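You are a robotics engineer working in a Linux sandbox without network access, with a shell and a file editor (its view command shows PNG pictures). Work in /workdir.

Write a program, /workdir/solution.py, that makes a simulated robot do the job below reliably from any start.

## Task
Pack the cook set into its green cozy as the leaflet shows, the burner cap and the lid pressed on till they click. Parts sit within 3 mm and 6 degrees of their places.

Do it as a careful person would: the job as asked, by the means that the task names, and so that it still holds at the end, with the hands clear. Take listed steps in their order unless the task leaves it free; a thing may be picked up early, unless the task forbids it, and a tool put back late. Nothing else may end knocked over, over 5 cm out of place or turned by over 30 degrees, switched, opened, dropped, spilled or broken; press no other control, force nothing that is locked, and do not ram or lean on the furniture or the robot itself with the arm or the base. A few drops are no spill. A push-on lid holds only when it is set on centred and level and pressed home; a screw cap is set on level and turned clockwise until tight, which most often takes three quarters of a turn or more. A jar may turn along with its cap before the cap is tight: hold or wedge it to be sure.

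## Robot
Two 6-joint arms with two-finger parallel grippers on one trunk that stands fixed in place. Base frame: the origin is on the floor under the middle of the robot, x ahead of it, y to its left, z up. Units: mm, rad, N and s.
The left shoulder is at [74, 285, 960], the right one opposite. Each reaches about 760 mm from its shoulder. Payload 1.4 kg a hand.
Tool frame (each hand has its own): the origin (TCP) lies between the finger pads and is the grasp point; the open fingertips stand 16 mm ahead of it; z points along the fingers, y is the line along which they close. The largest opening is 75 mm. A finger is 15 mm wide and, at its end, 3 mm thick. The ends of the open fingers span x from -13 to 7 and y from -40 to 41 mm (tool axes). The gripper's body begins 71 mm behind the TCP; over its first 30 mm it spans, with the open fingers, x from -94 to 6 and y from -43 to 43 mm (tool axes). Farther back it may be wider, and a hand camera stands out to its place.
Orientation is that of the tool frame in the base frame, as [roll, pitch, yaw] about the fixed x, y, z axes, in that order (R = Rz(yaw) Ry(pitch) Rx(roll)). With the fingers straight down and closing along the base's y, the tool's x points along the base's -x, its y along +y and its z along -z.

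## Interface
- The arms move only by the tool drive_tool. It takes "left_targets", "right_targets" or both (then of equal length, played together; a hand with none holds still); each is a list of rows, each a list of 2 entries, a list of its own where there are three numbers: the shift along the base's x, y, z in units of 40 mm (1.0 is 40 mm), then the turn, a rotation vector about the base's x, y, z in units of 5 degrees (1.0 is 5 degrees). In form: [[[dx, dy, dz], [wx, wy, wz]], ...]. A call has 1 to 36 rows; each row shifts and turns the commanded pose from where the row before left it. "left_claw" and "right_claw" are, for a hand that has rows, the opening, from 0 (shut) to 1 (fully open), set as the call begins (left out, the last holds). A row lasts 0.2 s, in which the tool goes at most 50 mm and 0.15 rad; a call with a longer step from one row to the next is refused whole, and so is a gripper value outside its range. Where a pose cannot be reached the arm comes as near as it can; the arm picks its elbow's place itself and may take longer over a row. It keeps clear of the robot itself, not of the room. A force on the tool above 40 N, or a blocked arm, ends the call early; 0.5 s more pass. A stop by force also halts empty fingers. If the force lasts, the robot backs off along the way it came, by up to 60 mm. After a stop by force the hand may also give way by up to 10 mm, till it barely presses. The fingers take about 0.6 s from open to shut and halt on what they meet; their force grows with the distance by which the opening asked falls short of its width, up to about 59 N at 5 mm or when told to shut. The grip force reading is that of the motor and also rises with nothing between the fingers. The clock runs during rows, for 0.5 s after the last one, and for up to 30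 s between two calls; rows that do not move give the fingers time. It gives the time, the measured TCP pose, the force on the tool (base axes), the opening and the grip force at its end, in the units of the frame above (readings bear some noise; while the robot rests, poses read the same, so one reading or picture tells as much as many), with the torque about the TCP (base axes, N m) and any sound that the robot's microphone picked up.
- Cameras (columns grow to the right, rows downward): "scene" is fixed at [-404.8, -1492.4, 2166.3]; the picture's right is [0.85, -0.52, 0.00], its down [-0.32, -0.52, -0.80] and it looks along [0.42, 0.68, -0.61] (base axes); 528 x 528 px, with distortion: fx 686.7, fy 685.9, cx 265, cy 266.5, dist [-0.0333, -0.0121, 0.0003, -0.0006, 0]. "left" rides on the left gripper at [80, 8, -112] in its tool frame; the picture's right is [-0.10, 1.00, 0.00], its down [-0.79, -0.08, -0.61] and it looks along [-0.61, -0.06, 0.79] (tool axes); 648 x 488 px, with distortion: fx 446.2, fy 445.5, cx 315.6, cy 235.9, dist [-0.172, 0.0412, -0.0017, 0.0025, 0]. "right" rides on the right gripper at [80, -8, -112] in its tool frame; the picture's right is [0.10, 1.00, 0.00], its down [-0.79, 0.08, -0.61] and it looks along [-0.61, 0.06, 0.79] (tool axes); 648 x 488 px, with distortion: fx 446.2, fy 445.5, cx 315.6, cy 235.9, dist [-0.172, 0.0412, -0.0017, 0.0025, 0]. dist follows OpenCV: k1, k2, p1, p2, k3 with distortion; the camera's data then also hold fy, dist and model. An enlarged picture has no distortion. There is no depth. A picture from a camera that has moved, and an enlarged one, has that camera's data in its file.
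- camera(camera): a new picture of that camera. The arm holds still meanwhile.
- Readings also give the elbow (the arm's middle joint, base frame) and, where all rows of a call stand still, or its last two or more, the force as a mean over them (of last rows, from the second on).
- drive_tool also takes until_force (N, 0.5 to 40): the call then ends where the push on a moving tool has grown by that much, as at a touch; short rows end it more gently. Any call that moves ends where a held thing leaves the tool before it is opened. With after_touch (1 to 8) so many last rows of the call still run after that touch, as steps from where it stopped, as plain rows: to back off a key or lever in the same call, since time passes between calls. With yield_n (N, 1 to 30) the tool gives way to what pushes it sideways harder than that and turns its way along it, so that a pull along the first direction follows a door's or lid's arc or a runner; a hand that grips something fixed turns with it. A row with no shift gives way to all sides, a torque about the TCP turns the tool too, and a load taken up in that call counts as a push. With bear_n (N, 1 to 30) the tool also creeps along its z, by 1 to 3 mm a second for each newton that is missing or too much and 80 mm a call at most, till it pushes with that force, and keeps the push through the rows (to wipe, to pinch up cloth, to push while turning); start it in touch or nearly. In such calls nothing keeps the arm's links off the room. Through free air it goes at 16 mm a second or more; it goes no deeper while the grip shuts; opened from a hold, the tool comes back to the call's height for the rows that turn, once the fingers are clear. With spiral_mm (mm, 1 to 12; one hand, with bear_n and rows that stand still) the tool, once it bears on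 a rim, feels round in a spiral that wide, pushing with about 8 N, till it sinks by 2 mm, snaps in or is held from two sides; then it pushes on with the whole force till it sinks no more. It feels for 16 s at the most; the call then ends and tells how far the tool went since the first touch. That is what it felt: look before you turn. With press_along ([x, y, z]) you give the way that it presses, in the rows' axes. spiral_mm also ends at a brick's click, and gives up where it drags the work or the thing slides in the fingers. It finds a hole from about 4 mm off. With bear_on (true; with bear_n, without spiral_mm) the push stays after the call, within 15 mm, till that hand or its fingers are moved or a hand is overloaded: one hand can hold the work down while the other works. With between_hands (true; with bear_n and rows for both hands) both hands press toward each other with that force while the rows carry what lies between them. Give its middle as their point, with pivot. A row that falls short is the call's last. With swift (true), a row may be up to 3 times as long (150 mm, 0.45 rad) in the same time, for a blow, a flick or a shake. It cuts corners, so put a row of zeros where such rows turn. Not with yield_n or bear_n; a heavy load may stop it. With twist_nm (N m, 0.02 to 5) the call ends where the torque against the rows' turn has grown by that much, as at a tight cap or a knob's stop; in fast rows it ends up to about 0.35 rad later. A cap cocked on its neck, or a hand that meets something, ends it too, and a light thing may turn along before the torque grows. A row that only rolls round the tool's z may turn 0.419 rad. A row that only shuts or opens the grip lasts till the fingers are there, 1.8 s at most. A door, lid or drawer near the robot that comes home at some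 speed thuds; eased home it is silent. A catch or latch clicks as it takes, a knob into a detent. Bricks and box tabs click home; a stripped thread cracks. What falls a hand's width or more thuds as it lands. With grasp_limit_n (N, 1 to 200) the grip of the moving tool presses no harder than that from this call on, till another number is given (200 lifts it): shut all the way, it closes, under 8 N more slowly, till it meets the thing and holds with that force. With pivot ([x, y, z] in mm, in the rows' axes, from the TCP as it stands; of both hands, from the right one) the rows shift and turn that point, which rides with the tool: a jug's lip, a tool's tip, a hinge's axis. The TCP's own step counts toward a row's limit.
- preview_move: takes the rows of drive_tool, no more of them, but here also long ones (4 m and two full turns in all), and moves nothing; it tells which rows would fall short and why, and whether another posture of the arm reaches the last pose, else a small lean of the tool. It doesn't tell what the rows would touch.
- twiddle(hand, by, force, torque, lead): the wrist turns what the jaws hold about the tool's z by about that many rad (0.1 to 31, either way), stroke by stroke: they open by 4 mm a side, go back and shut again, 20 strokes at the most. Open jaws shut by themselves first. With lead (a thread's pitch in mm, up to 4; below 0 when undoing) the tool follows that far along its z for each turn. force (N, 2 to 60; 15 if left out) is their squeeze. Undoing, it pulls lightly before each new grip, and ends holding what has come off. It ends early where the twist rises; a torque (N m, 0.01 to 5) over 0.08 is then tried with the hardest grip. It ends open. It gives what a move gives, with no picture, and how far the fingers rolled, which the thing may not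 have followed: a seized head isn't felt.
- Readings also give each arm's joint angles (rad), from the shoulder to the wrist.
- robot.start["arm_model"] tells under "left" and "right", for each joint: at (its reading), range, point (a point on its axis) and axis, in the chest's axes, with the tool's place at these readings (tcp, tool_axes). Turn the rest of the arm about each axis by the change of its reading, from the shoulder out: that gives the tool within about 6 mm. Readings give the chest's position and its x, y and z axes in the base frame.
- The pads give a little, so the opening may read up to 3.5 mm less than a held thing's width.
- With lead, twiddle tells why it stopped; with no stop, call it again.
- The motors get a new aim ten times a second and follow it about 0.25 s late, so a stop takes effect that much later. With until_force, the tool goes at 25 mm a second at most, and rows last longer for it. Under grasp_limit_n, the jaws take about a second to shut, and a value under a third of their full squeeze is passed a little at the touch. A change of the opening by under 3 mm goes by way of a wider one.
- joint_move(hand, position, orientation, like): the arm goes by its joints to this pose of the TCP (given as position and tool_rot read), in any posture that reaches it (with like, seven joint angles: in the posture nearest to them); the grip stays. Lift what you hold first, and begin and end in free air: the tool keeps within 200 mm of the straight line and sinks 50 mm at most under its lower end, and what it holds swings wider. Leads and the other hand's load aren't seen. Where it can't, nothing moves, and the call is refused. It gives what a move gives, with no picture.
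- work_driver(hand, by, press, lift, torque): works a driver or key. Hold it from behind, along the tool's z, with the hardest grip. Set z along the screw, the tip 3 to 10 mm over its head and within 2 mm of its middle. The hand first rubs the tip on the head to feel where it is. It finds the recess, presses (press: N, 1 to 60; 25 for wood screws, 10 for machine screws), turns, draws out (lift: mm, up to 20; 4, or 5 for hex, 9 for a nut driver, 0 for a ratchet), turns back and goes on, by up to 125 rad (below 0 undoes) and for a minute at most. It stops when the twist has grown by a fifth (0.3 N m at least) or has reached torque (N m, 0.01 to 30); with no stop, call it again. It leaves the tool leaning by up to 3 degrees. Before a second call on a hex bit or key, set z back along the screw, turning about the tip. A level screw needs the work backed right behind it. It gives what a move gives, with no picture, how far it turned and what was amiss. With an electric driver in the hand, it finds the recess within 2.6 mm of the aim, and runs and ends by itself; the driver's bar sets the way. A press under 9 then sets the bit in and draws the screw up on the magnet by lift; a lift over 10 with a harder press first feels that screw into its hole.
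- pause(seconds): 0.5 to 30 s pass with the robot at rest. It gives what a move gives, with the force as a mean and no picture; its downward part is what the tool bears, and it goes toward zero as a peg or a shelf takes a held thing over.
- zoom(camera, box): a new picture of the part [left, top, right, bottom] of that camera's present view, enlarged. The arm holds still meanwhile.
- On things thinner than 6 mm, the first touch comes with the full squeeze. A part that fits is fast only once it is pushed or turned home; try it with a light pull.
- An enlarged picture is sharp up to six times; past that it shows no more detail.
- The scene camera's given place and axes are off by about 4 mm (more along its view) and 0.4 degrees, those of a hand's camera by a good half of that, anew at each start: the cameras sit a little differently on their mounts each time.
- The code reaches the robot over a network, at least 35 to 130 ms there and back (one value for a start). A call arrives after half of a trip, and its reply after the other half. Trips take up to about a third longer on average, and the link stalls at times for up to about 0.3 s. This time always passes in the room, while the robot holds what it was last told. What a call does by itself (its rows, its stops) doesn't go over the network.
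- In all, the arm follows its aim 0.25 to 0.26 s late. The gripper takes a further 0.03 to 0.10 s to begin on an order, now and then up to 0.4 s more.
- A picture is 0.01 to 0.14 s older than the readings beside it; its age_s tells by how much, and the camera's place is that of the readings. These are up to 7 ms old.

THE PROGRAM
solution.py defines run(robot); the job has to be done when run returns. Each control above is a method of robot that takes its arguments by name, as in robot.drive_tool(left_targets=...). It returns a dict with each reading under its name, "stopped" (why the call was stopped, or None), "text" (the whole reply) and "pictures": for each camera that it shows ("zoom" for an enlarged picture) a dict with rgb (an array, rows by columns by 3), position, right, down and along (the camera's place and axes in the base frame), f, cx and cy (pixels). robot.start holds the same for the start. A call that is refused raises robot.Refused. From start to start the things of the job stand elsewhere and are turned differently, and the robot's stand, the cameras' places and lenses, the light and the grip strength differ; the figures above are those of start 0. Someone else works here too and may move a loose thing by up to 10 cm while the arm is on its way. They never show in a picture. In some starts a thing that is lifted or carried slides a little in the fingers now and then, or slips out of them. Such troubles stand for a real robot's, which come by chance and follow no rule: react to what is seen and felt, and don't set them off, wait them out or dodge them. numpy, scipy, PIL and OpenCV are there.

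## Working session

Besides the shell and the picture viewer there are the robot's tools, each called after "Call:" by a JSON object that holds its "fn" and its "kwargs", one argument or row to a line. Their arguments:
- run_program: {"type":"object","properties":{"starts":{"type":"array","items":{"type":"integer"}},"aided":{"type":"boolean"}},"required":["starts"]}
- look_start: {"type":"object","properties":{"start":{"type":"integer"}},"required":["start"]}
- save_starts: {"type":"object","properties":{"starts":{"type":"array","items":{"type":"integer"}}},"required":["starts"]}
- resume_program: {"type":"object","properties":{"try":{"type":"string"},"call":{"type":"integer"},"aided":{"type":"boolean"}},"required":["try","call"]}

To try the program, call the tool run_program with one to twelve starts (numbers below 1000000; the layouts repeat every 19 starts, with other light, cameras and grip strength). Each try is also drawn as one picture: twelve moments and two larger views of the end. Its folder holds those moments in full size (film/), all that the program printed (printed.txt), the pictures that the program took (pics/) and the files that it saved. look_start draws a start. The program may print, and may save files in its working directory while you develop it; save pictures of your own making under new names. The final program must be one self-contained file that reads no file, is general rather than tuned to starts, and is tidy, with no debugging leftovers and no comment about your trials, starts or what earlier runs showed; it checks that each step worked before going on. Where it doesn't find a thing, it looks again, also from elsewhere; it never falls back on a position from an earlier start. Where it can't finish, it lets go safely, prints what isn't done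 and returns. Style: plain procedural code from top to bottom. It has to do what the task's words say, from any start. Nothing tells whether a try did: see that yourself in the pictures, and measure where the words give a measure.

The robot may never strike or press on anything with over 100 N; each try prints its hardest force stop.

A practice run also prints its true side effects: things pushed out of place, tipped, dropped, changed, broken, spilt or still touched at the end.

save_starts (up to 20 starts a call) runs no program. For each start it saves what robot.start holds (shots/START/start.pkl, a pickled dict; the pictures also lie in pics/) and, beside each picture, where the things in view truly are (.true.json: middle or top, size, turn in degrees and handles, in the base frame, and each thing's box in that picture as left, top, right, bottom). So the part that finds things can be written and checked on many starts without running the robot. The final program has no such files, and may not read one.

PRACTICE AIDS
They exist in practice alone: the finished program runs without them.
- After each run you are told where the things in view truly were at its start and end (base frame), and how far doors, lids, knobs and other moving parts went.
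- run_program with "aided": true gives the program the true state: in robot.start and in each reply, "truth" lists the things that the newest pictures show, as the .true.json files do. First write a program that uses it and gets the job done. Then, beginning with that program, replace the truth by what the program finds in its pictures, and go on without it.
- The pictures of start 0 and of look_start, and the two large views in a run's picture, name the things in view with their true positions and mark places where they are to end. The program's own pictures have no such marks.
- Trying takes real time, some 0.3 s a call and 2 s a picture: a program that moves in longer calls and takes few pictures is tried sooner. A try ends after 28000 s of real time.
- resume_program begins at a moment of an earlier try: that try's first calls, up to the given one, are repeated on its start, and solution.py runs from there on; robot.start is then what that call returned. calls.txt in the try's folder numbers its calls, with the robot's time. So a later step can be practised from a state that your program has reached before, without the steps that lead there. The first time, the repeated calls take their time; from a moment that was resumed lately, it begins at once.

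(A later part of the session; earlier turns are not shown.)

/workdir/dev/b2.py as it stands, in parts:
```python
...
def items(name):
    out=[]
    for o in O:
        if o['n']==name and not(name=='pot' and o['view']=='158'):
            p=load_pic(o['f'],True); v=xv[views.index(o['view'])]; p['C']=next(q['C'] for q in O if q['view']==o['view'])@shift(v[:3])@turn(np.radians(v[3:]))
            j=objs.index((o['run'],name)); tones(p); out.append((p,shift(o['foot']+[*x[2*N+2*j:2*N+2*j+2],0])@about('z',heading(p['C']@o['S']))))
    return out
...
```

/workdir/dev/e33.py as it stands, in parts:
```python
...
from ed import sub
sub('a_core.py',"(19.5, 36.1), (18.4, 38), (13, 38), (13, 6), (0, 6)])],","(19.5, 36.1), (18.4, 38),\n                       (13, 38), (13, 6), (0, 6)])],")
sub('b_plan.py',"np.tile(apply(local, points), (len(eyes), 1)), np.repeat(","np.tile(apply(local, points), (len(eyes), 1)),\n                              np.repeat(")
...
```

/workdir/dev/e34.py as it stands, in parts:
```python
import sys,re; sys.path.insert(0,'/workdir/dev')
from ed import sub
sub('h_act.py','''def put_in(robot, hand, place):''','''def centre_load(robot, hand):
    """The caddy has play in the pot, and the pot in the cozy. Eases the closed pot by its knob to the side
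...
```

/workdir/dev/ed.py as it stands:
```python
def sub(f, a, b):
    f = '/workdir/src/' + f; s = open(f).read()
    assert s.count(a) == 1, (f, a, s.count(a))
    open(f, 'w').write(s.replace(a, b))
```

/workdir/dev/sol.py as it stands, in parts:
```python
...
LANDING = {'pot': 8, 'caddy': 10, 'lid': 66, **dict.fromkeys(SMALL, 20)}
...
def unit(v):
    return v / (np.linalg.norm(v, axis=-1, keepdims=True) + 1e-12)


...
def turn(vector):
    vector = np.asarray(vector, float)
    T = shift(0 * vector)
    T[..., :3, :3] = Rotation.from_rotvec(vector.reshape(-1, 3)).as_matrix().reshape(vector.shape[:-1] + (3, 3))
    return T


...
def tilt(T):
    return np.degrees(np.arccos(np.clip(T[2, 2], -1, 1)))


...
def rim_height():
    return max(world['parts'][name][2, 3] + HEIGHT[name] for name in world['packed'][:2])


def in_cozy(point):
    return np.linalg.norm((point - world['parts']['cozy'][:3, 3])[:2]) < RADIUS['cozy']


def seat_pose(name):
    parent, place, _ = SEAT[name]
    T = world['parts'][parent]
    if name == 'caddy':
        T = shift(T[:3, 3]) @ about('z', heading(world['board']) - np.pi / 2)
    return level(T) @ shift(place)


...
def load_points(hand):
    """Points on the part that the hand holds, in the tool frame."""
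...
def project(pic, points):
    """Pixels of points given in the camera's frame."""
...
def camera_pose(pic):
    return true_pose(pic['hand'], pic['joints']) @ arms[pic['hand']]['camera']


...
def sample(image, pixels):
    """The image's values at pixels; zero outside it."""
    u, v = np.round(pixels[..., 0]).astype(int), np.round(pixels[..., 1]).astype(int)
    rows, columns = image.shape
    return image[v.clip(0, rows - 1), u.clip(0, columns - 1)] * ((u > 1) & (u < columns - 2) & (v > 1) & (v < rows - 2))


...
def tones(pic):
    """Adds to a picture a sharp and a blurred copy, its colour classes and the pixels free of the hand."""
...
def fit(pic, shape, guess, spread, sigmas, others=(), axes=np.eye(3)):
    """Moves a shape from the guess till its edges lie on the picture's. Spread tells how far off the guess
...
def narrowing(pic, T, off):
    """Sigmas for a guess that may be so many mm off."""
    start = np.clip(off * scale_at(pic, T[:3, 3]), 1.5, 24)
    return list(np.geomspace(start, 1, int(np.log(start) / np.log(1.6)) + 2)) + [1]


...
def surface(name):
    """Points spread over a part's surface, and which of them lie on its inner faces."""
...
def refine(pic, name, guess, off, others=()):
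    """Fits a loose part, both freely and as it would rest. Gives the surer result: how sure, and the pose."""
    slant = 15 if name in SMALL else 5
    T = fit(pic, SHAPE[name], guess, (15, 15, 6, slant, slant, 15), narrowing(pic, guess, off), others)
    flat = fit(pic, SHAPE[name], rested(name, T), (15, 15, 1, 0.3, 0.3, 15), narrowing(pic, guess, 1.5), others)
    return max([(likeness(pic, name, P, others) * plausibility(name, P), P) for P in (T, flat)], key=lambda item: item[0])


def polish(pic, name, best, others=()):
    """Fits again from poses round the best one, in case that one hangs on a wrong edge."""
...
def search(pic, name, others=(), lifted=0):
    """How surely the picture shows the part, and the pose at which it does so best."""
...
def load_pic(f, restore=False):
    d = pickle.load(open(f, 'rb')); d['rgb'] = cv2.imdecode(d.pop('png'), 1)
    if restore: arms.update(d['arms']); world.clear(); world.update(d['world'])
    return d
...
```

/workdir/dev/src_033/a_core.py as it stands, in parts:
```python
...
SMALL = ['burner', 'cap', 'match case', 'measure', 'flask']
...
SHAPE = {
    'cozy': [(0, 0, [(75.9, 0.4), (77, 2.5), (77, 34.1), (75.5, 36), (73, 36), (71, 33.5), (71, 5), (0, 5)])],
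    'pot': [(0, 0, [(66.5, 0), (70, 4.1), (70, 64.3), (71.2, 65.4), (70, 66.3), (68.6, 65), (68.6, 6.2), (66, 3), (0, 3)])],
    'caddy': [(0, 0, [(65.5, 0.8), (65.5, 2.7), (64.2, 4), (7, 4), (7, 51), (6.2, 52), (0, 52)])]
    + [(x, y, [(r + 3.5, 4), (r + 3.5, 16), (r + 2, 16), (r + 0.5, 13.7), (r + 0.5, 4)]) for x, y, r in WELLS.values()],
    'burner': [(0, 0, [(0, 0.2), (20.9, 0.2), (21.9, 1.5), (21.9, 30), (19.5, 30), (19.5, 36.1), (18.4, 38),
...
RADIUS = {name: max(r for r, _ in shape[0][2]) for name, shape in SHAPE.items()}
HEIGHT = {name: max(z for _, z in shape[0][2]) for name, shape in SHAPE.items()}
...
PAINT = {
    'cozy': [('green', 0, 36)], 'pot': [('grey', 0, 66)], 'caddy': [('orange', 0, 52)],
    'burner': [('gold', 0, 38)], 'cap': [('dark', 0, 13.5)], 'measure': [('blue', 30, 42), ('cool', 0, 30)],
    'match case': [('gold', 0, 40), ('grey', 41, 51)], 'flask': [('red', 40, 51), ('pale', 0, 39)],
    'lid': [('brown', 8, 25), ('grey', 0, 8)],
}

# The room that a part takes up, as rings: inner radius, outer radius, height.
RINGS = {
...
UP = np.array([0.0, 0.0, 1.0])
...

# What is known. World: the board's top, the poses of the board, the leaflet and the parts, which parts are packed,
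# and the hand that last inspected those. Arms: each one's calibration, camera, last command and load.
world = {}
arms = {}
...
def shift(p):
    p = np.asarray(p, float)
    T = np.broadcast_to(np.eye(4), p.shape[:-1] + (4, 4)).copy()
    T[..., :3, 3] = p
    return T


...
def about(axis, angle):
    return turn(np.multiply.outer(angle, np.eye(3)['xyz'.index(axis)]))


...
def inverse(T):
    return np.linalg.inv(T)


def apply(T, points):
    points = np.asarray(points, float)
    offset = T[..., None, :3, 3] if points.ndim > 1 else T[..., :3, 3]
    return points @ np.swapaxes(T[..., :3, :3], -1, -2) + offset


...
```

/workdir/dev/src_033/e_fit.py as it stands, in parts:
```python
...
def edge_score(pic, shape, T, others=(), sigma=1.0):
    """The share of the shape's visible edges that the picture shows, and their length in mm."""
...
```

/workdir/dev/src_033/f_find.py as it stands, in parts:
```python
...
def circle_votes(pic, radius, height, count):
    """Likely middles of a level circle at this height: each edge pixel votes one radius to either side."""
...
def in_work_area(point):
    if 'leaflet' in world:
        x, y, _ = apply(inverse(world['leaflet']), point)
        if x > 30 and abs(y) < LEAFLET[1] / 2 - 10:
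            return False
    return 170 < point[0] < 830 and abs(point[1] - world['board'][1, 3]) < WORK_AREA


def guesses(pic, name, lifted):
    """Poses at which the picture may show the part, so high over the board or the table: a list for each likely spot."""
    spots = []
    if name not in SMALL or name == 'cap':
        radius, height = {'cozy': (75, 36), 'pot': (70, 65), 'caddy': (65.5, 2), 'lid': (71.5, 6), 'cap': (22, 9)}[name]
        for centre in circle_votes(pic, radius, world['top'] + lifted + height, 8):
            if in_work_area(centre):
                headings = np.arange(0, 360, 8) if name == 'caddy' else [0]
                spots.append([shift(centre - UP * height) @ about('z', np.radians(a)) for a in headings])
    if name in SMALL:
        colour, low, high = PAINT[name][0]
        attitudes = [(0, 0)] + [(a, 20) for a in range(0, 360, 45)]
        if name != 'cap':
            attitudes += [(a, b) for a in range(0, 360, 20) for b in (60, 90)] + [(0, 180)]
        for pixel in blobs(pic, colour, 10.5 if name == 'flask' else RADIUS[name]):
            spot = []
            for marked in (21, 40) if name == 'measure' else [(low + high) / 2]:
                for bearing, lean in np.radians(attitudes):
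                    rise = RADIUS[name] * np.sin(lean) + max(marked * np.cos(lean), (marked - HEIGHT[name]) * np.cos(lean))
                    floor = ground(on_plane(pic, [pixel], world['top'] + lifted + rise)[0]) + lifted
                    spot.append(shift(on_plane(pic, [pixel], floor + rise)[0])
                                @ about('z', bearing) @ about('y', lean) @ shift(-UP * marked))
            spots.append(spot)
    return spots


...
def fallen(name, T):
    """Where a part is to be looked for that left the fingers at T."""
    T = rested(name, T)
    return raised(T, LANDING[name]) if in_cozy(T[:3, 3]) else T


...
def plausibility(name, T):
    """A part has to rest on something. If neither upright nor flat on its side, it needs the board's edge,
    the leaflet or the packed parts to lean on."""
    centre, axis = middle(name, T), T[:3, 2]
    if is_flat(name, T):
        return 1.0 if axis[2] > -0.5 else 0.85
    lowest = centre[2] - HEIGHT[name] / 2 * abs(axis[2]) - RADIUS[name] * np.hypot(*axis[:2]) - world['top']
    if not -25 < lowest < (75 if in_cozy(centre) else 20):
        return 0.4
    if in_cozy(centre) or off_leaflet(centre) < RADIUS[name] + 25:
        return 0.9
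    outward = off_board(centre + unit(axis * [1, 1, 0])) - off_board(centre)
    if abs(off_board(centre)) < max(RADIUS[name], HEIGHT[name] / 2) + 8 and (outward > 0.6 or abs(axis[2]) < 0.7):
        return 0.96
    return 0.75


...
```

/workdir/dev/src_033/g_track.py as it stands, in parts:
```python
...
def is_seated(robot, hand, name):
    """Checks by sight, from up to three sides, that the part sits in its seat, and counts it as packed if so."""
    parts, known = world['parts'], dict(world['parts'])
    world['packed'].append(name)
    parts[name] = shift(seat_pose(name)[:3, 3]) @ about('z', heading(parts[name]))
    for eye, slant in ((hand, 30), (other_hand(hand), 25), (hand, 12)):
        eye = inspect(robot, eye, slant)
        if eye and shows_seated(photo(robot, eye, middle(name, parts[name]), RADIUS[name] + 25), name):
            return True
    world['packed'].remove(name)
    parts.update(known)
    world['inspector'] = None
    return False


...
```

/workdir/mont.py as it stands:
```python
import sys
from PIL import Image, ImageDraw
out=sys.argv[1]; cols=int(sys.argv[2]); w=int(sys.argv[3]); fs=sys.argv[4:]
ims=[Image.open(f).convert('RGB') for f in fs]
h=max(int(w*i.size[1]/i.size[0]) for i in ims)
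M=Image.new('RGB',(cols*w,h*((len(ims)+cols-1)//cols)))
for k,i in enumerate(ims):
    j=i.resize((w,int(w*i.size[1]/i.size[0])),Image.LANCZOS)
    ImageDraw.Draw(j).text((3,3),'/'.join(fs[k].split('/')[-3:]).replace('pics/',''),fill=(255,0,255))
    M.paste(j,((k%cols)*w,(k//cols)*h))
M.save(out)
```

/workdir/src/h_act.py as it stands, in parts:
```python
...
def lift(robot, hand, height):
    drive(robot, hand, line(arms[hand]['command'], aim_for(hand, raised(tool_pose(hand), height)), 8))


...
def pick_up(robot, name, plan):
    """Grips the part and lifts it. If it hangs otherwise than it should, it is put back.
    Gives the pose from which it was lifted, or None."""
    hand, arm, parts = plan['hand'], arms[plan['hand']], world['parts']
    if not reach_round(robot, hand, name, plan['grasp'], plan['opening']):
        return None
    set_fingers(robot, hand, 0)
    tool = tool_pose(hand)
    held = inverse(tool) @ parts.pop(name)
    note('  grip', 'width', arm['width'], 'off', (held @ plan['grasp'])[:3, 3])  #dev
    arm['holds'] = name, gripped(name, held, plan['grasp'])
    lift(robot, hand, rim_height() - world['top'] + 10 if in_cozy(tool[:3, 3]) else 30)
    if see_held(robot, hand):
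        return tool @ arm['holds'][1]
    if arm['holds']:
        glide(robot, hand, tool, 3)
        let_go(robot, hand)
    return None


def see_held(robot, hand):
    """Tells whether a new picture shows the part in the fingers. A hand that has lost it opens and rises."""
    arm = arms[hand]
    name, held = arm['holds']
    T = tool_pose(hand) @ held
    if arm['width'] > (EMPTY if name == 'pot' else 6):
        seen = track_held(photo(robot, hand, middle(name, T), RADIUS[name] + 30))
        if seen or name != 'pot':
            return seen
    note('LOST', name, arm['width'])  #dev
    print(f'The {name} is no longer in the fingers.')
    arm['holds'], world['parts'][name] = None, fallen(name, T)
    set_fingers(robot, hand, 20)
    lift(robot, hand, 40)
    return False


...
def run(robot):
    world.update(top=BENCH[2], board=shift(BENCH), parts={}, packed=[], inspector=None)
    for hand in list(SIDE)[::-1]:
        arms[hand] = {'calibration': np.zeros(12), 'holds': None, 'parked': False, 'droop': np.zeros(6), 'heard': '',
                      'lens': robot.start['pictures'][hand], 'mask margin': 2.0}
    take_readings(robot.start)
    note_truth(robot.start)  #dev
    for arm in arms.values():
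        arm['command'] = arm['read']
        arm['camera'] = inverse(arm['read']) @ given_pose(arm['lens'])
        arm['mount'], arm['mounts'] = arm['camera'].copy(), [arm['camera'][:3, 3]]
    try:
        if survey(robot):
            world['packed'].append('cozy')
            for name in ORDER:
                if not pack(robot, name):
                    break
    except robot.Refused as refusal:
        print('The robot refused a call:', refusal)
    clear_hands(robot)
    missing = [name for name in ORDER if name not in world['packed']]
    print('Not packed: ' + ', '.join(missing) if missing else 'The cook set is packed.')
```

```bash
cd /workdir && for s in 225 227; do echo $s; awk '{printf "%s:%s:%s ", $1,$2,substr($4,1,1)}' runs/034_start$s/calls.txt | cut -d' ' -f84-135; ls runs/034_start$s/pics/*.png | sed -n 29,50p | xargs -n1 basename | tr '\n' ' '; echo; done; python3 mont.py m.png 6 300 $(ls runs/034_start225/pics/*.png | sed -n 31,42p) $(ls runs/034_start227/pics/*.png | sed -n 31,42p)
```

```text
225
84:179.0:d 85:180.8:d 86:182.1:d 87:182.2:z 88:184.9:d 89:187.4:d 90:189.5:d 91:191.1:d 92:193.9:d 93:194.7:d 94:194.8:z 95:198.2:d 96:199.0:d 97:199.1:z 98:201.1:c 99:205.0:d 100:205.8:d 101:205.9:z 102:209.2:d 103:209.2:z 104:213.0:d 105:213.1:z 106:216.6:d 107:218.3:d 108:219.8:d 109:219.8:z 110:222.8:d 111:222.9:c 112:227.2:d 113:227.3:c 114:232.8:d 115:232.9:c 116:236.5:d 117:236.6:c 118:240.3:d 119:240.4:c 120:242.8:d 121:242.8:c 122:245.2:d 123:245.3:c 124:250.3:d 125:254.5:d 126:257.9:d 127:260.9:d 128:263.1:d 129:266.7:d 130:267.9:d 131:270.3:d 132:271.1:d 133:271.2:z 134:271.4:z 135:275.3:d
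101_zoom.png 104_zoom.png 108_zoom.png 117_zoom.png 120_zoom.png 121_right.png 125_zoom.png 127_zoom.png 129_zoom.png 134_zoom.png 136_right.png 138_right.png 141_right.png 143_right.png 145_right.png 147_right.png 150_right.png 161_zoom.png 162_zoom.png 166_zoom.png 167_right.png 169_zoom.png 
227
84:189.5:z 85:193.3:d 86:193.5:z 87:196.8:d 88:198.6:d 89:200.1:d 90:201.9:d 91:203.6:d 92:206.4:d 93:207.3:d 94:207.4:z 95:208.9:c 96:213.2:d 97:213.3:z 98:217.1:d 99:217.2:z 100:220.6:d 101:222.4:d 102:223.9:d 103:224.0:z 104:228.2:d 105:228.3:c 106:232.8:d 107:232.9:c 108:238.5:d 109:238.6:c 110:242.2:d 111:242.4:c 112:246.3:d 113:246.4:c 114:248.8:d 115:248.9:c 116:251.4:d 117:251.5:c 118:254.0:d 119:254.1:c 120:259.4:d 121:263.6:d 122:266.9:d 123:269.7:d 124:277.2:d 125:279.7:d 126:283.0:d 127:286.2:d 128:289.7:d 129:291.6:d 130:295.4:d 131:296.5:d 132:298.9:d 133:299.8:d 134:299.9:z 135:300.2:z
104_zoom.png 106_zoom.png 115_zoom.png 116_left.png 119_zoom.png 121_zoom.png 125_zoom.png 128_left.png 130_left.png 132_left.png 135_left.png 137_left.png 139_left.png 141_left.png 143_left.png 161_zoom.png 162_zoom.png 166_zoom.png 167_right.png 171_right.png 174_zoom.png 176_zoom.png 
```

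View /workdir/m.png

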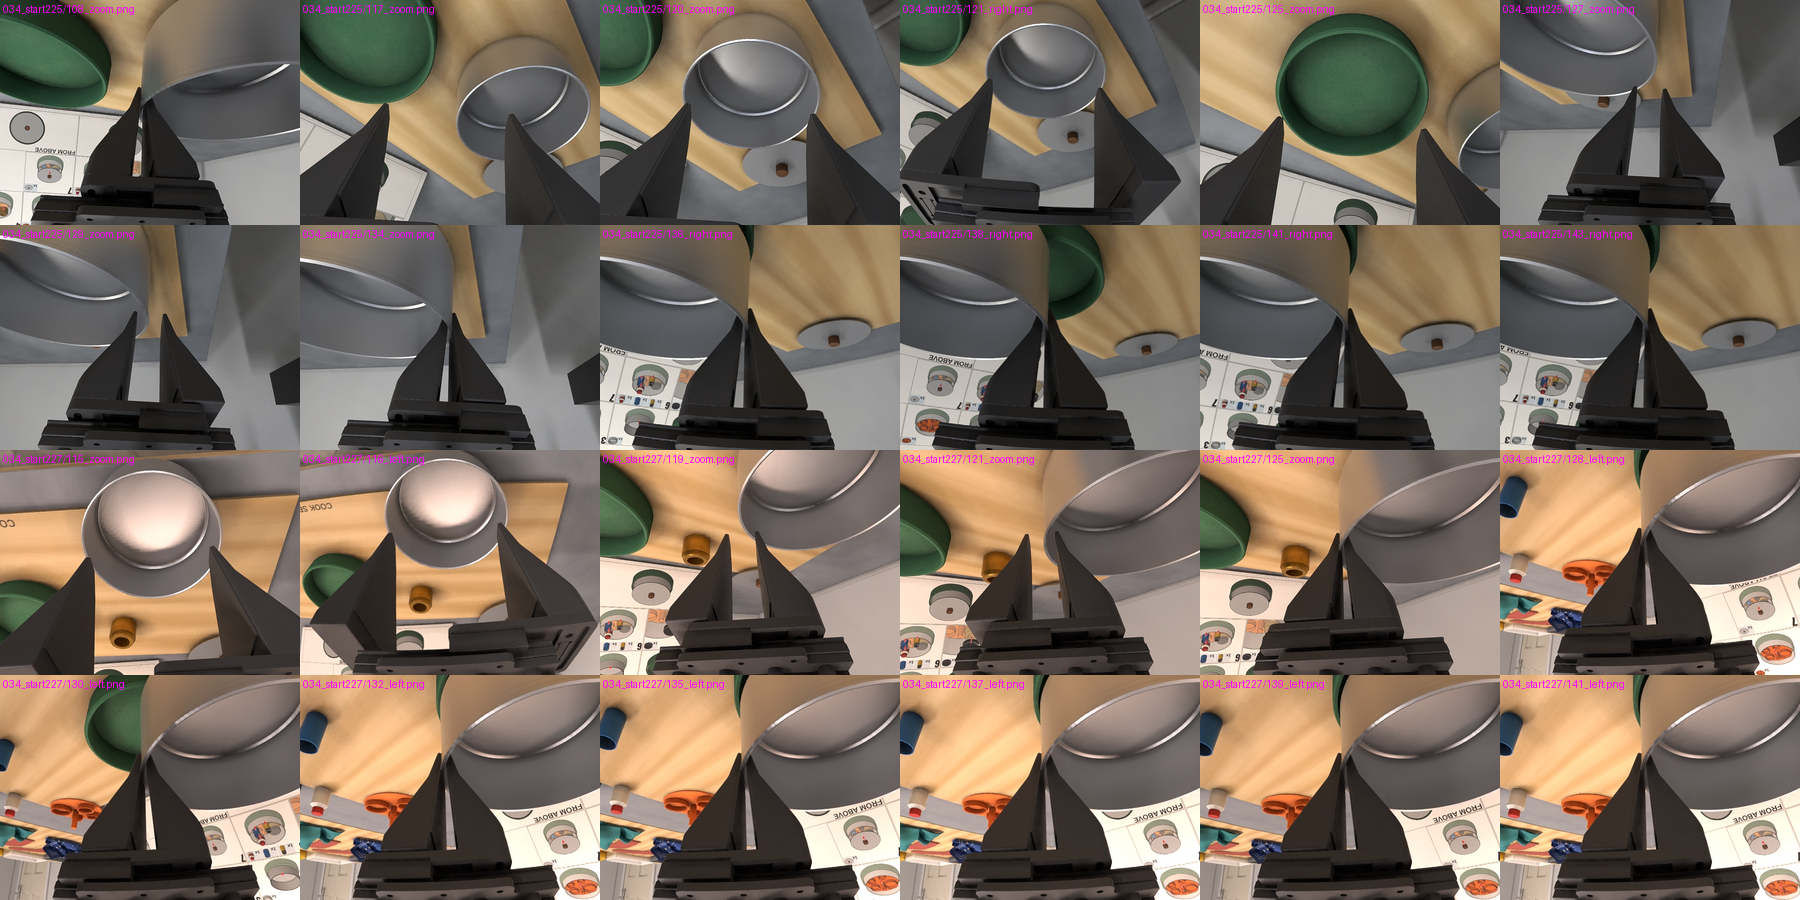

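```bash
cd /workdir && for f in $(grep -l "left the tool" runs/0[23]*/log.txt); do echo "== $f"; grep -B3 -A5 "left the tool" $f | cut -c1-170; done; grep -n "def guesses" -A30 src/f_find.py | grep "#dev"; grep -n "#dev" src/f_find.py src/g_track.py | cut -c1-170
```

```text
== runs/025_start16/log.txt
  596   grip width 20.80 off [-1.5 0.0 -0.4]
  597   held 104 0.54 0.54 moved [-0.7 0.2 -0.0] [-0.2 0.4 0.1]
  597   heading 0.00 0.38
  602 REPLY left stopped in row 9 (left hand): the held thing left the tool; the commanded pose is now the measured one {'stopped in row 9 (left hand)': 'the held thing l
  605 LOST lid 0.20
  612 confirm lid left 105 0.67 [5.3 -4.1 1.4] tilt 0.6/0 
  616 confirm lid left 106 0.79 [3.5 -4.5 1.0] tilt 0.4/0 
  616 PLAN lid left True g0 lean 35 cost 0.9 (pick 0.5 put 0.4)
  621    packed 108 0.84 3909.57 [-0.2 -0.0 0.2]
== runs/025_start18/log.txt
  251   grip width 12.80 off [-0.7 0.3 -0.3]
  253   held 41 0.78 0.78 moved [-0.3 0.1 -0.1] [-0.1 0.0 -0.1]
  253   heading 0.00 0.05
  255 REPLY right stopped in row 7 (right hand): the held thing left the tool; the commanded pose is now the measured one {'stopped in row 7 (right hand)': 'the held thin
  255 LOST caddy 0.10
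  262 confirm caddy right 42 0.84 [-6.5 -18.7 -0.9] tilt 0.3/0 yaw 13.9/15 
  268 confirm caddy right 43 0.83 [-8.8 -23.0 -2.8] tilt 0.4/0 yaw 13.5/15 
  276 PLAN caddy right False g0 lean 30 cost 6.4 (pick 0.6 put 0.1)
  281   approach 46 0.85 26.56 0.85 moved [-1.1 0.0 -2.7] [-0.2 0.2 -0.2]
== runs/025_start7/log.txt
  357   approach 55 0.84 26.12 0.52 moved [0.3 2.1 -0.2] [-0.1 0.0 0.0]
  360     lag [-0.2 -0.1 0.7]
  362   grip width 42.50 off [0.8 0.7 0.4]
  364 REPLY right stopped in row 4 (right hand): the held thing left the tool; the commanded pose is now the measured one {'stopped in row 4 (right hand)': 'the held thin
  364 LOST burner 0.10
  372 confirm burner right 56 0.67 [-7.8 -6.8 -1.1] tilt 0.1/0 
  372 moved? flask 0.51 [77.9 11.6 -9.0] tilt 179.8/0
  381 confirm flask right 58 0.70 [-8.6 -6.9 -2.3] tilt 0.3/0 
  386 confirm flask right 59 0.59 [-7.9 -7.1 -2.0] tilt 0.5/0 
== runs/027_start24/log.txt
  736   grip width 20.20 off [1.0 -0.1 0.9]
  737   held 127 0.56 0.56 moved [-0.4 0.1 0.0] [0.1 0.2 -0.0]
  737   heading 0.00 0.08
  740 REPLY left stopped in row 1 (left hand): the held thing left the tool; the commanded pose is now the measured one {'stopped in row 1 (left hand)': 'the held thing l
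  747 LOST lid 0.10
  753 confirm lid left 128 0.78 [-7.3 11.1 -4.9] tilt 0.7/0 
  753 PLAN lid left True g0 lean 35 cost 0.7 (pick 0.6 put 0.1)
  758    packed 130 0.83 4689.33 [-0.4 -0.1 0.3]
  758 inspect left 130 TRUE pot-cozy [1.0 0.0] est [0.0 0.0]
== runs/028_start47/log.txt
  657   grip width 20.80 off [0.0 0.1 0.7]
  659   held 107 0.68 0.68 moved [1.0 0.1 -0.4] [-0.1 0.2 0.1]
  659   heading 0.00 0.25
  663 REPLY left stopped in row 14 (left hand): the held thing left the tool; the commanded pose is now the measured one {'heard': 'thud', 'stopped in row 14 (left hand)'
  665 LOST lid 0.00
  672 confirm lid left 108 0.76 [-6.3 5.3 -1.4] tilt 0.1/0 
  676 confirm lid left 109 0.87 [-6.9 6.2 -2.0] tilt 0.2/0 
  676 PLAN lid left True g0 lean 30 cost 0.6 (pick 0.4 put 0.3)
  681    packed 111 0.82 4679.84 [-0.2 -0.3 0.1]
== runs/029_start94/log.txt
  377   grip width 42.70 off [0.6 -0.1 -0.3]
  378   held 58 0.84 0.84 moved [-0.4 0.2 0.6] [0.0 0.0 -0.0]
  378   heading 0.00 2.43
  380 REPLY left stopped in row 8 (left hand): the held thing left the tool; the commanded pose is now the measured one {'stopped in row 8 (left hand)': 'the held thing l
  383 LOST burner 0.00
  390 confirm burner left 59 0.84 [7.5 -14.4 -0.2] tilt 0.3/0 
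  395 confirm burner left 60 0.82 [7.6 -14.0 -0.3] tilt 0.2/0 
  395 PLAN burner left True g1 lean 15 cost 4.3 (pick 1.7 put 2.6)
  402    packed 62 0.83 4415.90 [-0.6 -0.2 0.3]
== runs/033_start51/log.txt
  318   grip width 42.90 off [0.2 0.4 -0.0]
  320   held 52 0.85 0.85 moved [-1.5 -0.2 0.0] [-0.0 -0.4 0.0]
  320   heading 355.00 0.51
  322 REPLY right stopped in row 8 (right hand): the held thing left the tool; the commanded pose is now the measured one {'stopped in row 8 (right hand)': 'the held thin
  324 LOST burner 0.00
  332 confirm burner right 53 0.32 [-6.5 2.0 1.1] tilt 89.3/90 
  337 confirm burner right 54 0.61 [-7.0 0.7 0.3] tilt 89.1/90 
  347 PLAN burner right False g0 lean 90 cost 17.0 (pick 3.6 put 0.7)
  355   approach 57 0.71 19.49 0.34 moved [-0.5 2.5 -0.2] [0.2 -0.0 0.3]
src/f_find.py:247:    note('  sight', pic['hand'], pic.get('n'), likeness(pic, 'cozy', T), shown, T[:3, 3], tilt(T))  #dev
src/f_find.py:266:    note('calib', len(sightings), 'top', best.x[2], 'rms', np.sqrt((best.fun ** 2).mean()), *np.degrees(best.x[3:].reshape(2, 12) * spread))  #dev
src/g_track.py:40:        note('confirm', name, hand, pic['n'], score, versus(name, T), 'taken' if score > SURE and taken(name, T) else '')  #dev
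src/g_track.py:95:                note('moved?', other, score, versus(other, T))  #dev
src/g_track.py:124:    note('   packed', pic.get('n'), score, length, (after - before)[:3, 3])  #dev
src/g_track.py:171:    firm_score = score  #dev
src/g_track.py:184:    note('  held', pic['n'], firm_score, score, 'moved', (inverse(tool) @ T)[:3, 3] - held[:3, 3], np.degrees(turn_between(held, inverse(tool) @ T)))  
src/g_track.py:198:            note('inspect', hand, DEV['n'], relative())  #dev
src/g_track.py:212:    note('seated?', name, pic['n'], score, 'miss', miss[:3, 3], tilt(miss), 'yaw %.1f' % np.degrees(heading(miss)), relative(name))  #dev
```

```bash
cd /workdir && cp -r src dev/src_034 && cat dev/ed.py && cat > /tmp/e1.py <<'EOF'
import sys; sys.path.insert(0,'/workdir/dev')
from ed import sub
sub('f_find.py', '''def guesses(pic, name, lifted):
    """Poses at which the picture may show the part, so high over the board or the table: a list for each likely spot."""
    spots = []
    if name not in SMALL or name == 'cap':
        radius, height = {'cozy': (75, 36), 'pot': (70, 65), 'caddy': (65.5, 2), 'lid': (71.5, 6), 'cap': (22, 9)}[name]
        for centre in circle_votes(pic, radius, world['top'] + lifted + height, 8):
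            if in_work_area(centre):
                headings = np.arange(0, 360, 8) if name == 'caddy' else [0]
                spots.append([shift(centre - UP * height) @ about('z', np.radians(a)) for a in headings])
''', '''def perches(name):
    """Poses in which a large part can come to rest on another: level on its rim, hanging into it, or leaning on it."""
    grid = np.meshgrid(np.radians(np.arange(0, 360, 5)), np.radians(np.arange(-30, 61, 5)), np.arange(-65, 66, 5))
    bearings, leans, slides = np.reshape(grid, (3, -1))
    sloping = about('y', leans) @ shift(np.outer(slides, [1, 0, 0]))
    poses = []
    for other, T in world['parts'].items():
        P = shift(apply(T, UP * HEIGHT[other])) @ about('z', bearings) @ shift([RADIUS[other] - 2, 0, 0]) @ sloping
        gap = P[:, 2, 3] - RADIUS[name] * np.abs(np.sin(leans)) - world['top']
        hollow = other in world['packed'][:2]
        poses.append(P[np.where(leans > 0, np.abs(gap + 4) < 9, hollow & (gap > 0) & (slides < 0))])
    return np.concatenate(poses)


def perched_guesses(pic, name, others):
    """The perches at which the picture best shows the part's outer circle and its first colour."""
    poses, (radius, height), (colour, low, high) = perches(name), CIRCLE[name], PAINT[name][0]
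    seen = inverse(camera_pose(pic)) @ poses
    angles = np.linspace(0, 2 * np.pi, 30, endpoint=False)
    inner, outer = (project(pic, apply(seen, np.c_[r * np.cos(angles), r * np.sin(angles), 0 * angles + height]))
                    for r in (radius - 3.5, radius + 3.5))
    channels = np.log(tones(pic)['sharp']).transpose(2, 0, 1)
    steps = np.linalg.norm([sample(channel, inner) - sample(channel, outer) for channel in channels], axis=0)
    scores = (np.minimum(steps, 0.3) * sample(pic['free'], inner) * sample(pic['free'], outer)).mean(1)
    points = surface(name)[0]
    points = points[(points[:, 2] >= low) & (points[:, 2] <= high)]
    scores *= sample(pic['colour'][colour], project(pic, apply(seen, points[::len(points) // 20 + 1]))).mean(1)
    found = []
    while len(found) < 12 and scores.max() > 0.02:
        T = poses[scores.argmax()]
        scores[(np.linalg.norm((poses - T)[:, :3, 3], axis=1) < 14) & (poses[:, :3, 2] @ T[:3, 2] > 0.975)] = 0
        found.append(fit(pic, SHAPE[name][:1], T, (8, 8, 8, 6, 6, 6), narrowing(pic, T, 3), others))
    return found


def guesses(pic, name, others, lifted):
    """Poses at which the picture may show the part, so high over the board or the table: a list for each likely spot."""
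    spots = []
    if name in CIRCLE:
        radius, height = CIRCLE[name]
        centres = circle_votes(pic, radius, world['top'] + lifted + height, 8)
        poses = [shift(centre - UP * height) for centre in centres if in_work_area(centre)]
        if name in world['astray'] and name not in SMALL:
            poses += perched_guesses(pic, name, others)
        headings = np.radians(np.arange(0, 360, 8) if name == 'caddy' else [0])
        spots = [list(T @ about('z', headings)) for T in poses]
''')
sub('f_find.py', 'guesses(pic, name, lifted):\n        colours', 'guesses(pic, name, others, lifted):\n        colours')
sub('f_find.py', '(75 if in_cozy(centre) else 20)', '(85 if in_cozy(centre) else 20)')
sub('a_core.py', '''# The room that a part takes up''', '''# The circle by which a flat or wide part is looked for: its radius and its height on the part.
CIRCLE = {'pot': (70, 65), 'caddy': (65.5, 2), 'lid': (71.5, 6), 'cap': (22, 9)}

# The room that a part takes up''')
sub('a_core.py', '''which parts are packed,
# and the hand that last inspected those. Arms: each one's calibration, camera, last command and load.''', '''which parts are packed,
# the hand that last inspected those, and which parts have gone astray on their way.
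# Arms: each one's calibration, camera, last command and load.''')
sub('h_act.py', "packed=[], inspector=None)", "packed=[], inspector=None, astray=set())")
sub('h_act.py', '''    arm['holds'], world['parts'][name] = None, fallen(name, T)
''', '''    arm['holds'], world['parts'][name] = None, fallen(name, T)
    world['astray'].add(name)
''')
sub('g_track.py', '''    world['packed'].remove(name)
''', '''    world['packed'].remove(name)
    world['astray'].add(name)
''')
sub('h_act.py', '''    lift(robot, hand, rim_height() - world['top'] + 10 if in_cozy(tool[:3, 3]) else 30)
''', '''    sunk = rim_height() - apply(tool, load_points(hand))[:, 2].min() if in_cozy(tool[:3, 3]) else 0
    lift(robot, hand, max(sunk + 20, 30))
''')
EOF
python3 /tmp/e1.py && grep -n "search(\|'cozy')" src/*.py | cut -c1-160 && python3 build.py && python3 build.py dev/sol.py && cat dev/show.py | head -20
```

```text
def sub(f, a, b):
    f = '/workdir/src/' + f; s = open(f).read()
    assert s.count(a) == 1, (f, a, s.count(a))
    open(f, 'w').write(s.replace(a, b))
src/f_find.py:170:def search(pic, name, others=(), lifted=0):
src/g_track.py:37:        best = max(search(pic, name, hiding, LANDING[name] * in_cozy(centre)), refine(pic, name, T, 4, hiding),
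src/g_track.py:54:    for score, T in sorted((search(pic, name, (), lifted) for pic in pics), key=lambda item: -item[0]):
src/g_track.py:92:            (score, T), known = search(pic, other, hiding), world['parts'].get(other)
src/h_act.py:325:            world['packed'].append('cozy')
src/z_dev.py:48:            return 'TRUE pot-cozy %s' % fmt((c('pot') - c('cozy'))[:2]) + (' est %s' % fmt((world['parts']['pot'] - world['parts']['cozy'])[:2, 
import sys,pickle,cv2,numpy as np
def sheet(ims,cols,w,out='/workdir/m.png'):
    ims=[cv2.resize(i,(w,w*i.shape[0]//i.shape[1]),interpolation=cv2.INTER_AREA) for i in ims]; ims+=[ims[0]*0]*(-len(ims)%cols)
    cv2.imwrite(out,np.vstack([np.hstack(ims[k:k+cols]) for k in range(0,len(ims),cols)]))
if __name__=='__main__':
    ims=[]
    for f in sys.argv[3:]:
        d=pickle.load(open(f,'rb')); im=cv2.imdecode(d['png'],1)[...,::-1].copy(); cv2.putText(im,f.split('runs/')[-1],(4,20),0,.7,(255,0,255),2); ims.append(im)
    sheet(ims,int(sys.argv[1]),int(sys.argv[2]))
```

```bash
cd /workdir && cat > dev/p1.py <<'EOF'
"""fake perches: real close looks of flat large parts, with the camera's pose moved so that the part seems perched"""
import sys; sys.path.insert(0,'/workdir/dev')
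import sol
from sol import *
import glob,re,time
from multiprocessing import Pool
real=sol.camera_pose
def one(a):
    run,name,n,seed=a; rng=np.random.default_rng(seed); sol.camera_pose=real
    q=load_pic(f'{run}/p/{n+1:03d}.pkl',True); T=world['parts'].get(name)
    if T is None: return None
    p=load_pic(f'{run}/p/{n:03d}.pkl',True); world['astray']=set()
    s0,T=refine(p,name,T,2)
    if s0<0.5: return None
    world['parts']={'cozy':world['parts']['cozy']}; world['packed']=['cozy']
    if name!='pot': world['parts']['pot']=seat_pose('pot'); world['packed'].append('pot')
    C=real(p); Ps=perches(name)
    for _ in range(2000):
        P=Ps[rng.integers(len(Ps))]@shift(rng.normal(0,[3,5,1]))@turn(np.radians(rng.normal(0,2,3)))@about('z',rng.uniform(0,7))
        d=np.linalg.norm((P-world['parts']['cozy'])[:2,3])
        C2=P@inverse(T)@C; ray=unit(C2[:3,3]-P[:3,3])
        if ray[2]>0.75 and d>20 and (P[:2,2]@(P-world['parts']['cozy'])[:2,3]<0 or d>85) and (d>85 or P[2,3]>rim_height()-20): break
    else: return None
    sol.camera_pose=lambda pic:C2
    out=[]
    for astray in (set(),{name}):
        world['astray']=astray; t=time.time()
        s,F=search(p,name,(),LANDING[name]*in_cozy(P[:3,3]))
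        if s>0.2: s,F=polish(p,name,(s,F))
        out.append((s,np.linalg.norm((F-P)[:3,3]) if F is not None else 999,time.time()-t))
    return '%s %-6s n%d d %3.0f tilt %2.0f flat %.2f | old %.2f %5.1f | new %.2f %5.1f t %.1f'%(run[-11:],name,n,d,tilt(P),s0,*out[0][:2],*out[1])
jobs=[]
for run in sorted(glob.glob('/workdir/runs/033_*')):
    L=open(run+'/log.txt').read()
    for name in ('pot','caddy','lid'):
        ns=re.findall(r'confirm %s \w+ (\d+) 0\.[6-9]'%name,L)
        jobs+=[(run,name,int(n),len(jobs)+k) for k,n in enumerate(ns[-1:]*2)]
with Pool() as P:
    for r in sorted(filter(None,P.map(one,jobs)),key=lambda r:r.split()[1]): print(r)
EOF
nproc; time OMP_NUM_THREADS=1 python3 dev/p1.py
```

```text
2
033_start51 caddy  n38 d 109 tilt 26 flat 0.86 | old 0.51  18.7 | new 0.77   0.0 t 5.4
033_start51 caddy  n38 d  27 tilt  5 flat 0.86 | old 0.49  20.8 | new 0.77   0.0 t 6.4
033_start52 caddy  n37 d  56 tilt 16 flat 0.85 | old 0.47  58.5 | new 0.77   0.0 t 6.4
033_start52 caddy  n37 d  51 tilt  7 flat 0.85 | old 0.47  71.8 | new 0.77   0.0 t 5.6
033_start53 caddy  n39 d  58 tilt  2 flat 0.86 | old 0.46  71.8 | new 0.77   0.0 t 7.7
033_start53 caddy  n39 d  61 tilt 14 flat 0.86 | old 0.50  19.6 | new 0.77   0.0 t 7.2
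033_start58 caddy  n39 d 122 tilt 34 flat 0.84 | old 0.46  41.6 | new 0.76   0.0 t 6.9
033_start58 caddy  n39 d 132 tilt 18 flat 0.84 | old 0.81   0.0 | new 0.81   0.0 t 6.5
033_start61 caddy  n36 d  45 tilt 17 flat 0.78 | old 0.40  39.1 | new 0.71   0.0 t 7.1
033_start61 caddy  n36 d  34 tilt 16 flat 0.78 | old 0.38  44.0 | new 0.70   0.0 t 7.5
033_start63 caddy  n36 d  46 tilt 29 flat 0.85 | old 0.49  20.1 | new 0.76   0.0 t 7.2
033_start63 caddy  n36 d  99 tilt 44 flat 0.85 | old 0.47  26.6 | new 0.76   0.0 t 7.9
033_start65 caddy  n38 d  87 tilt 34 flat 0.84 | old 0.45  29.8 | new 0.76   0.0 t 6.4
033_start65 caddy  n38 d 116 tilt 21 flat 0.84 | old 0.63   0.0 | new 0.63   0.0 t 6.9
033_start66 caddy  n46 d  41 tilt 19 flat 0.82 | old 0.45  24.3 | new 0.74   0.0 t 6.0
033_start66 caddy  n46 d  27 tilt 13 flat 0.82 | old 0.44  92.6 | new 0.74   0.0 t 5.8
033_start67 caddy  n38 d  48 tilt 11 flat 0.83 | old 0.44  43.0 | new 0.75   0.0 t 7.1
033_start67 caddy  n38 d  97 tilt 46 flat 0.83 | old 0.49  51.0 | new 0.49  51.0 t 7.0
033_start68 caddy  n37 d  60 tilt 22 flat 0.80 | old 0.40  70.4 | new 0.72   0.0 t 7.7
033_start68 caddy  n37 d  37 tilt 14 flat 0.80 | old 0.41  23.8 | new 0.72   0.0 t 7.4
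033_start69 caddy  n44 d  31 tilt 27 flat 0.85 | old 0.50  54.4 | new 0.77   0.0 t 6.9
033_start69 caddy  n44 d  98 tilt 27 flat 0.85 | old 0.46  30.6 | new 0.46  30.6 t 8.9
033_start70 caddy  n37 d  43 tilt 10 flat 0.83 | old 0.46  65.4 | new 0.75   0.2 t 6.2
033_start70 caddy  n37 d 103 tilt 46 flat 0.83 | old 0.45  38.2 | new 0.80   0.2 t 6.7
033_start51 lid    n121 d  40 tilt 10 flat 0.78 | old 0.70   0.0 | new 0.79   0.0 t 1.1
033_start51 lid    n121 d  52 tilt  3 flat 0.78 | old 0.79   0.0 | new 0.79   0.0 t 1.1
033_start52 lid    n114 d  92 tilt 49 flat 0.73 | old 0.16 267.0 | new 0.64   0.0 t 1.1
033_start52 lid    n114 d  64 tilt  6 flat 0.73 | old 0.77   0.0 | new 0.77   0.0 t 1.0
033_start53 lid    n105 d  63 tilt 31 flat 0.79 | old 0.80   0.0 | new 0.62   0.0 t 1.5
033_start53 lid    n105 d  26 tilt 11 flat 0.79 | old 0.71   0.0 | new 0.80   0.0 t 1.2
033_start58 lid    n105 d  51 tilt  9 flat 0.80 | old 0.72   0.0 | new 0.72   0.0 t 1.2
033_start58 lid    n105 d  38 tilt 16 flat 0.80 | old 0.72   0.0 | new 0.81   0.0 t 1.1
033_start61 lid    n102 d  48 tilt 15 flat 0.77 | old 0.69   0.0 | new 0.68   0.1 t 1.4
033_start61 lid    n102 d  89 tilt 31 flat 0.77 | old 0.65   0.0 | new 0.58   0.0 t 1.0
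033_start63 lid    n103 d  38 tilt 21 flat 0.77 | old 0.78   0.0 | new 0.78   0.1 t 1.1
033_start63 lid    n103 d 101 tilt 21 flat 0.77 | old 0.70   0.1 | new 0.70   0.1 t 1.0
033_start65 lid    n107 d  47 tilt  9 flat 0.66 | old 0.46   9.2 | new 0.70   0.0 t 1.4
033_start65 lid    n107 d  65 tilt 13 flat 0.66 | old 0.42   6.4 | new 0.71   0.0 t 1.5
033_start66 lid    n106 d 107 tilt 26 flat 0.79 | old 0.60   0.0 | new 0.60   0.0 t 1.0
033_start66 lid    n106 d  34 tilt 10 flat 0.79 | old 0.80   0.0 | new 0.71   0.0 t 1.3
033_start67 lid    n103 d  86 tilt 51 flat 0.62 | old 0.14  55.2 | new 0.63   0.0 t 1.3
033_start67 lid    n103 d 137 tilt 24 flat 0.62 | old 0.57   0.0 | new 0.62   0.0 t 1.1
033_start68 lid    n128 d 135 tilt 18 flat 0.77 | old 0.68   0.1 | new 0.77   0.0 t 0.7
033_start68 lid    n128 d  26 tilt  6 flat 0.77 | old 0.61   0.0 | new 0.69   0.0 t 1.4
033_start69 lid    n106 d  60 tilt 28 flat 0.69 | old 0.65   0.0 | new 0.66   0.0 t 1.2
033_start69 lid    n106 d 103 tilt 47 flat 0.69 | old 0.14  38.8 | new 0.78   0.0 t 1.1
033_start70 lid    n102 d 110 tilt 26 flat 0.78 | old 0.84   0.0 | new 0.84   0.0 t 1.3
033_start70 lid    n102 d 127 tilt 14 flat 0.78 | old 0.57   0.0 | new 0.58   0.0 t 1.2
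033_start51 pot    n23 d 109 tilt 20 flat 0.85 | old 0.44  25.6 | new 0.63   0.0 t 1.4
033_start51 pot    n23 d 134 tilt 14 flat 0.85 | old 0.51  21.8 | new 0.64   0.1 t 1.3
033_start52 pot    n24 d  99 tilt 18 flat 0.77 | old 0.69   0.0 | new 0.69   0.0 t 1.5
033_start52 pot    n24 d 113 tilt 17 flat 0.77 | old 0.37  36.8 | new 0.74   0.0 t 1.5
033_start53 pot    n23 d 121 tilt 18 flat 0.82 | old 0.64   0.3 | new 0.74   0.0 t 1.3
033_start53 pot    n23 d 122 tilt 22 flat 0.82 | old 0.43  29.8 | new 0.61   0.0 t 1.3
033_start58 pot    n23 d  24 tilt  2 flat 0.81 | old 0.73   0.0 | new 0.73   0.0 t 1.6
033_start58 pot    n23 d 101 tilt 17 flat 0.81 | old 0.46  40.4 | new 0.61   0.0 t 1.5
033_start61 pot    n23 d  24 tilt  4 flat 0.76 | old 0.69   0.0 | new 0.69   0.0 t 1.7
033_start61 pot    n23 d 123 tilt 17 flat 0.76 | old 0.68   0.0 | new 0.69   0.0 t 1.5
033_start63 pot    n23 d  73 tilt 10 flat 0.83 | old 0.39  42.7 | new 0.75   0.1 t 1.5
033_start63 pot    n23 d  94 tilt 21 flat 0.83 | old 0.43  30.6 | new 0.62   0.1 t 1.6
033_start65 pot    n23 d  29 tilt  5 flat 0.79 | old 0.71   0.0 | new 0.71   0.0 t 1.6
033_start65 pot    n23 d  55 tilt 14 flat 0.79 | old 0.38  32.4 | new 0.71   0.0 t 1.6
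033_start66 pot    n28 d  55 tilt  9 flat 0.78 | old 0.39  32.4 | new 0.71   0.1 t 1.8
033_start66 pot    n28 d  72 tilt 25 flat 0.78 | old 0.32   9.3 | new 0.70   0.2 t 1.7
033_start67 pot    n23 d  21 tilt 17 flat 0.79 | old 0.39  28.9 | new 0.72   0.1 t 1.7
033_start67 pot    n23 d  56 tilt 20 flat 0.79 | old 0.47  15.6 | new 0.72   0.1 t 1.7
033_start68 pot    n23 d  49 tilt  5 flat 0.78 | old 0.69   0.0 | new 0.69   0.0 t 1.7
033_start68 pot    n23 d  48 tilt 14 flat 0.78 | old 0.70   0.1 | new 0.70   0.1 t 1.5
033_start69 pot    n23 d  36 tilt 13 flat 0.84 | old 0.47  15.1 | new 0.76   0.1 t 1.6
033_start69 pot    n23 d  61 tilt  3 flat 0.84 | old 0.51  16.3 | new 0.76   0.0 t 1.5
033_start70 pot    n23 d  54 tilt 17 flat 0.81 | old 0.42  36.8 | new 0.73   0.0 t 1.5
033_start70 pot    n23 d  30 tilt  4 flat 0.81 | old 0.73   0.0 | new 0.73   0.0 t 1.6
real	2m52.721s
user	5m12.105s
sys	0m1.449s
```

```bash
cd /workdir && for n in pot caddy lid; do echo -n "$n: "; cat runs/02[7-9]*/log.txt runs/033*/log.txt | grep " confirm $n " | awk '{print $6}' | sort -n | awk '{a[NR]=$1} END{print NR, "lowest:", a[1],a[2],a[3],a[4],a[5],a[6],a[7],a[8],a[9],a[10],a[11],a[12],a[13],a[14],a[15],a[16], "median", a[int(NR/2)]}'; done
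cat > /tmp/p2.py <<'EOF'
import re
s=open('/workdir/dev/p1.py').read()
s=s.replace("    out=[]\n","""    out=[]
    G=perched_guesses(p,name,())
    print(run, [(round(float(np.linalg.norm((g-P)[:3,3]))), round(float(np.degrees(np.arccos(min(1,g[:3,2]@P[:3,2]))))), round(edge_score(p,SHAPE[name][:1],g)[0],2)) for g in G], 'low', P[2,3]-65*np.hypot(*P[:2,2])-world['top'], plausibility(name,P))
""").replace("with Pool() as P:","jobs=[j for j in jobs if j[1]=='caddy' and j[0][-2:] in ('67','69')]\nwith Pool() as P:")
exec(s)
EOF
OMP_NUM_THREADS=1 python3 /tmp/p2.py
```

```text
pot: 104 lowest: 0.72 0.73 0.73 0.73 0.73 0.74 0.74 0.75 0.75 0.76 0.76 0.77 0.77 0.77 0.77 0.77 median 0.81
caddy: 108 lowest: 0.76 0.76 0.77 0.78 0.78 0.78 0.79 0.79 0.79 0.79 0.80 0.80 0.80 0.80 0.80 0.80 median 0.83
lid: 116 lowest: 0.00 0.00 0.09 0.16 0.40 0.53 0.53 0.55 0.56 0.57 0.57 0.58 0.58 0.58 0.58 0.58 median 0.74
/workdir/runs/033_start67 [(0, 0, 0.8), (8, 6, 0.54), (37, 74, 0.53), (13, 13, 0.5), (40, 19, 0.48), (29, 8, 0.44), (24, 64, 0.4), (39, 70, 0.4), (20, 12, 0.34), (34, 12, 0.35), (24, 19, 0.31), (38, 11, 0.36)] low -2.7915552747607535 0.75
/workdir/runs/033_start69 [(0, 0, 0.82), (2, 6, 0.49), (20, 31, 0.37), (23, 8, 0.43), (17, 22, 0.34), (18, 11, 0.37), (17, 18, 0.32), (21, 11, 0.47), (28, 11, 0.52), (17, 30, 0.36), (27, 58, 0.35), (17, 13, 0.32)] low -3.983668552890549 0.75
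/workdir/runs/033_start67 [(0, 0, 0.79), (20, 14, 0.48), (16, 9, 0.5), (50, 8, 0.52), (49, 20, 0.54), (58, 22, 0.45), (5, 3, 0.52), (33, 17, 0.54), (30, 5, 0.5), (56, 70, 0.42), (34, 43, 0.38), (31, 15, 0.39)] low 54.05551911088821 0.9
/workdir/runs/033_start69 [(0, 0, 0.82), (39, 16, 0.54), (0, 0, 0.82), (43, 23, 0.46), (31, 20, 0.49), (37, 18, 0.53), (39, 8, 0.43), (14, 14, 0.5), (16, 7, 0.33), (32, 24, 0.38), (86, 45, 0.48), (26, 22, 0.32)] low 22.475804197461798 0.9
033_start67 caddy  n38 d  48 tilt 11 flat 0.83 | old 0.44  43.0 | new 0.75   0.0 t 5.9
033_start67 caddy  n38 d  97 tilt 46 flat 0.83 | old 0.49  51.0 | new 0.49  51.0 t 6.1
033_start69 caddy  n44 d  31 tilt 27 flat 0.85 | old 0.50  54.4 | new 0.77   0.0 t 6.1
033_start69 caddy  n44 d  98 tilt 27 flat 0.85 | old 0.46  30.6 | new 0.46  30.6 t 7.1
```

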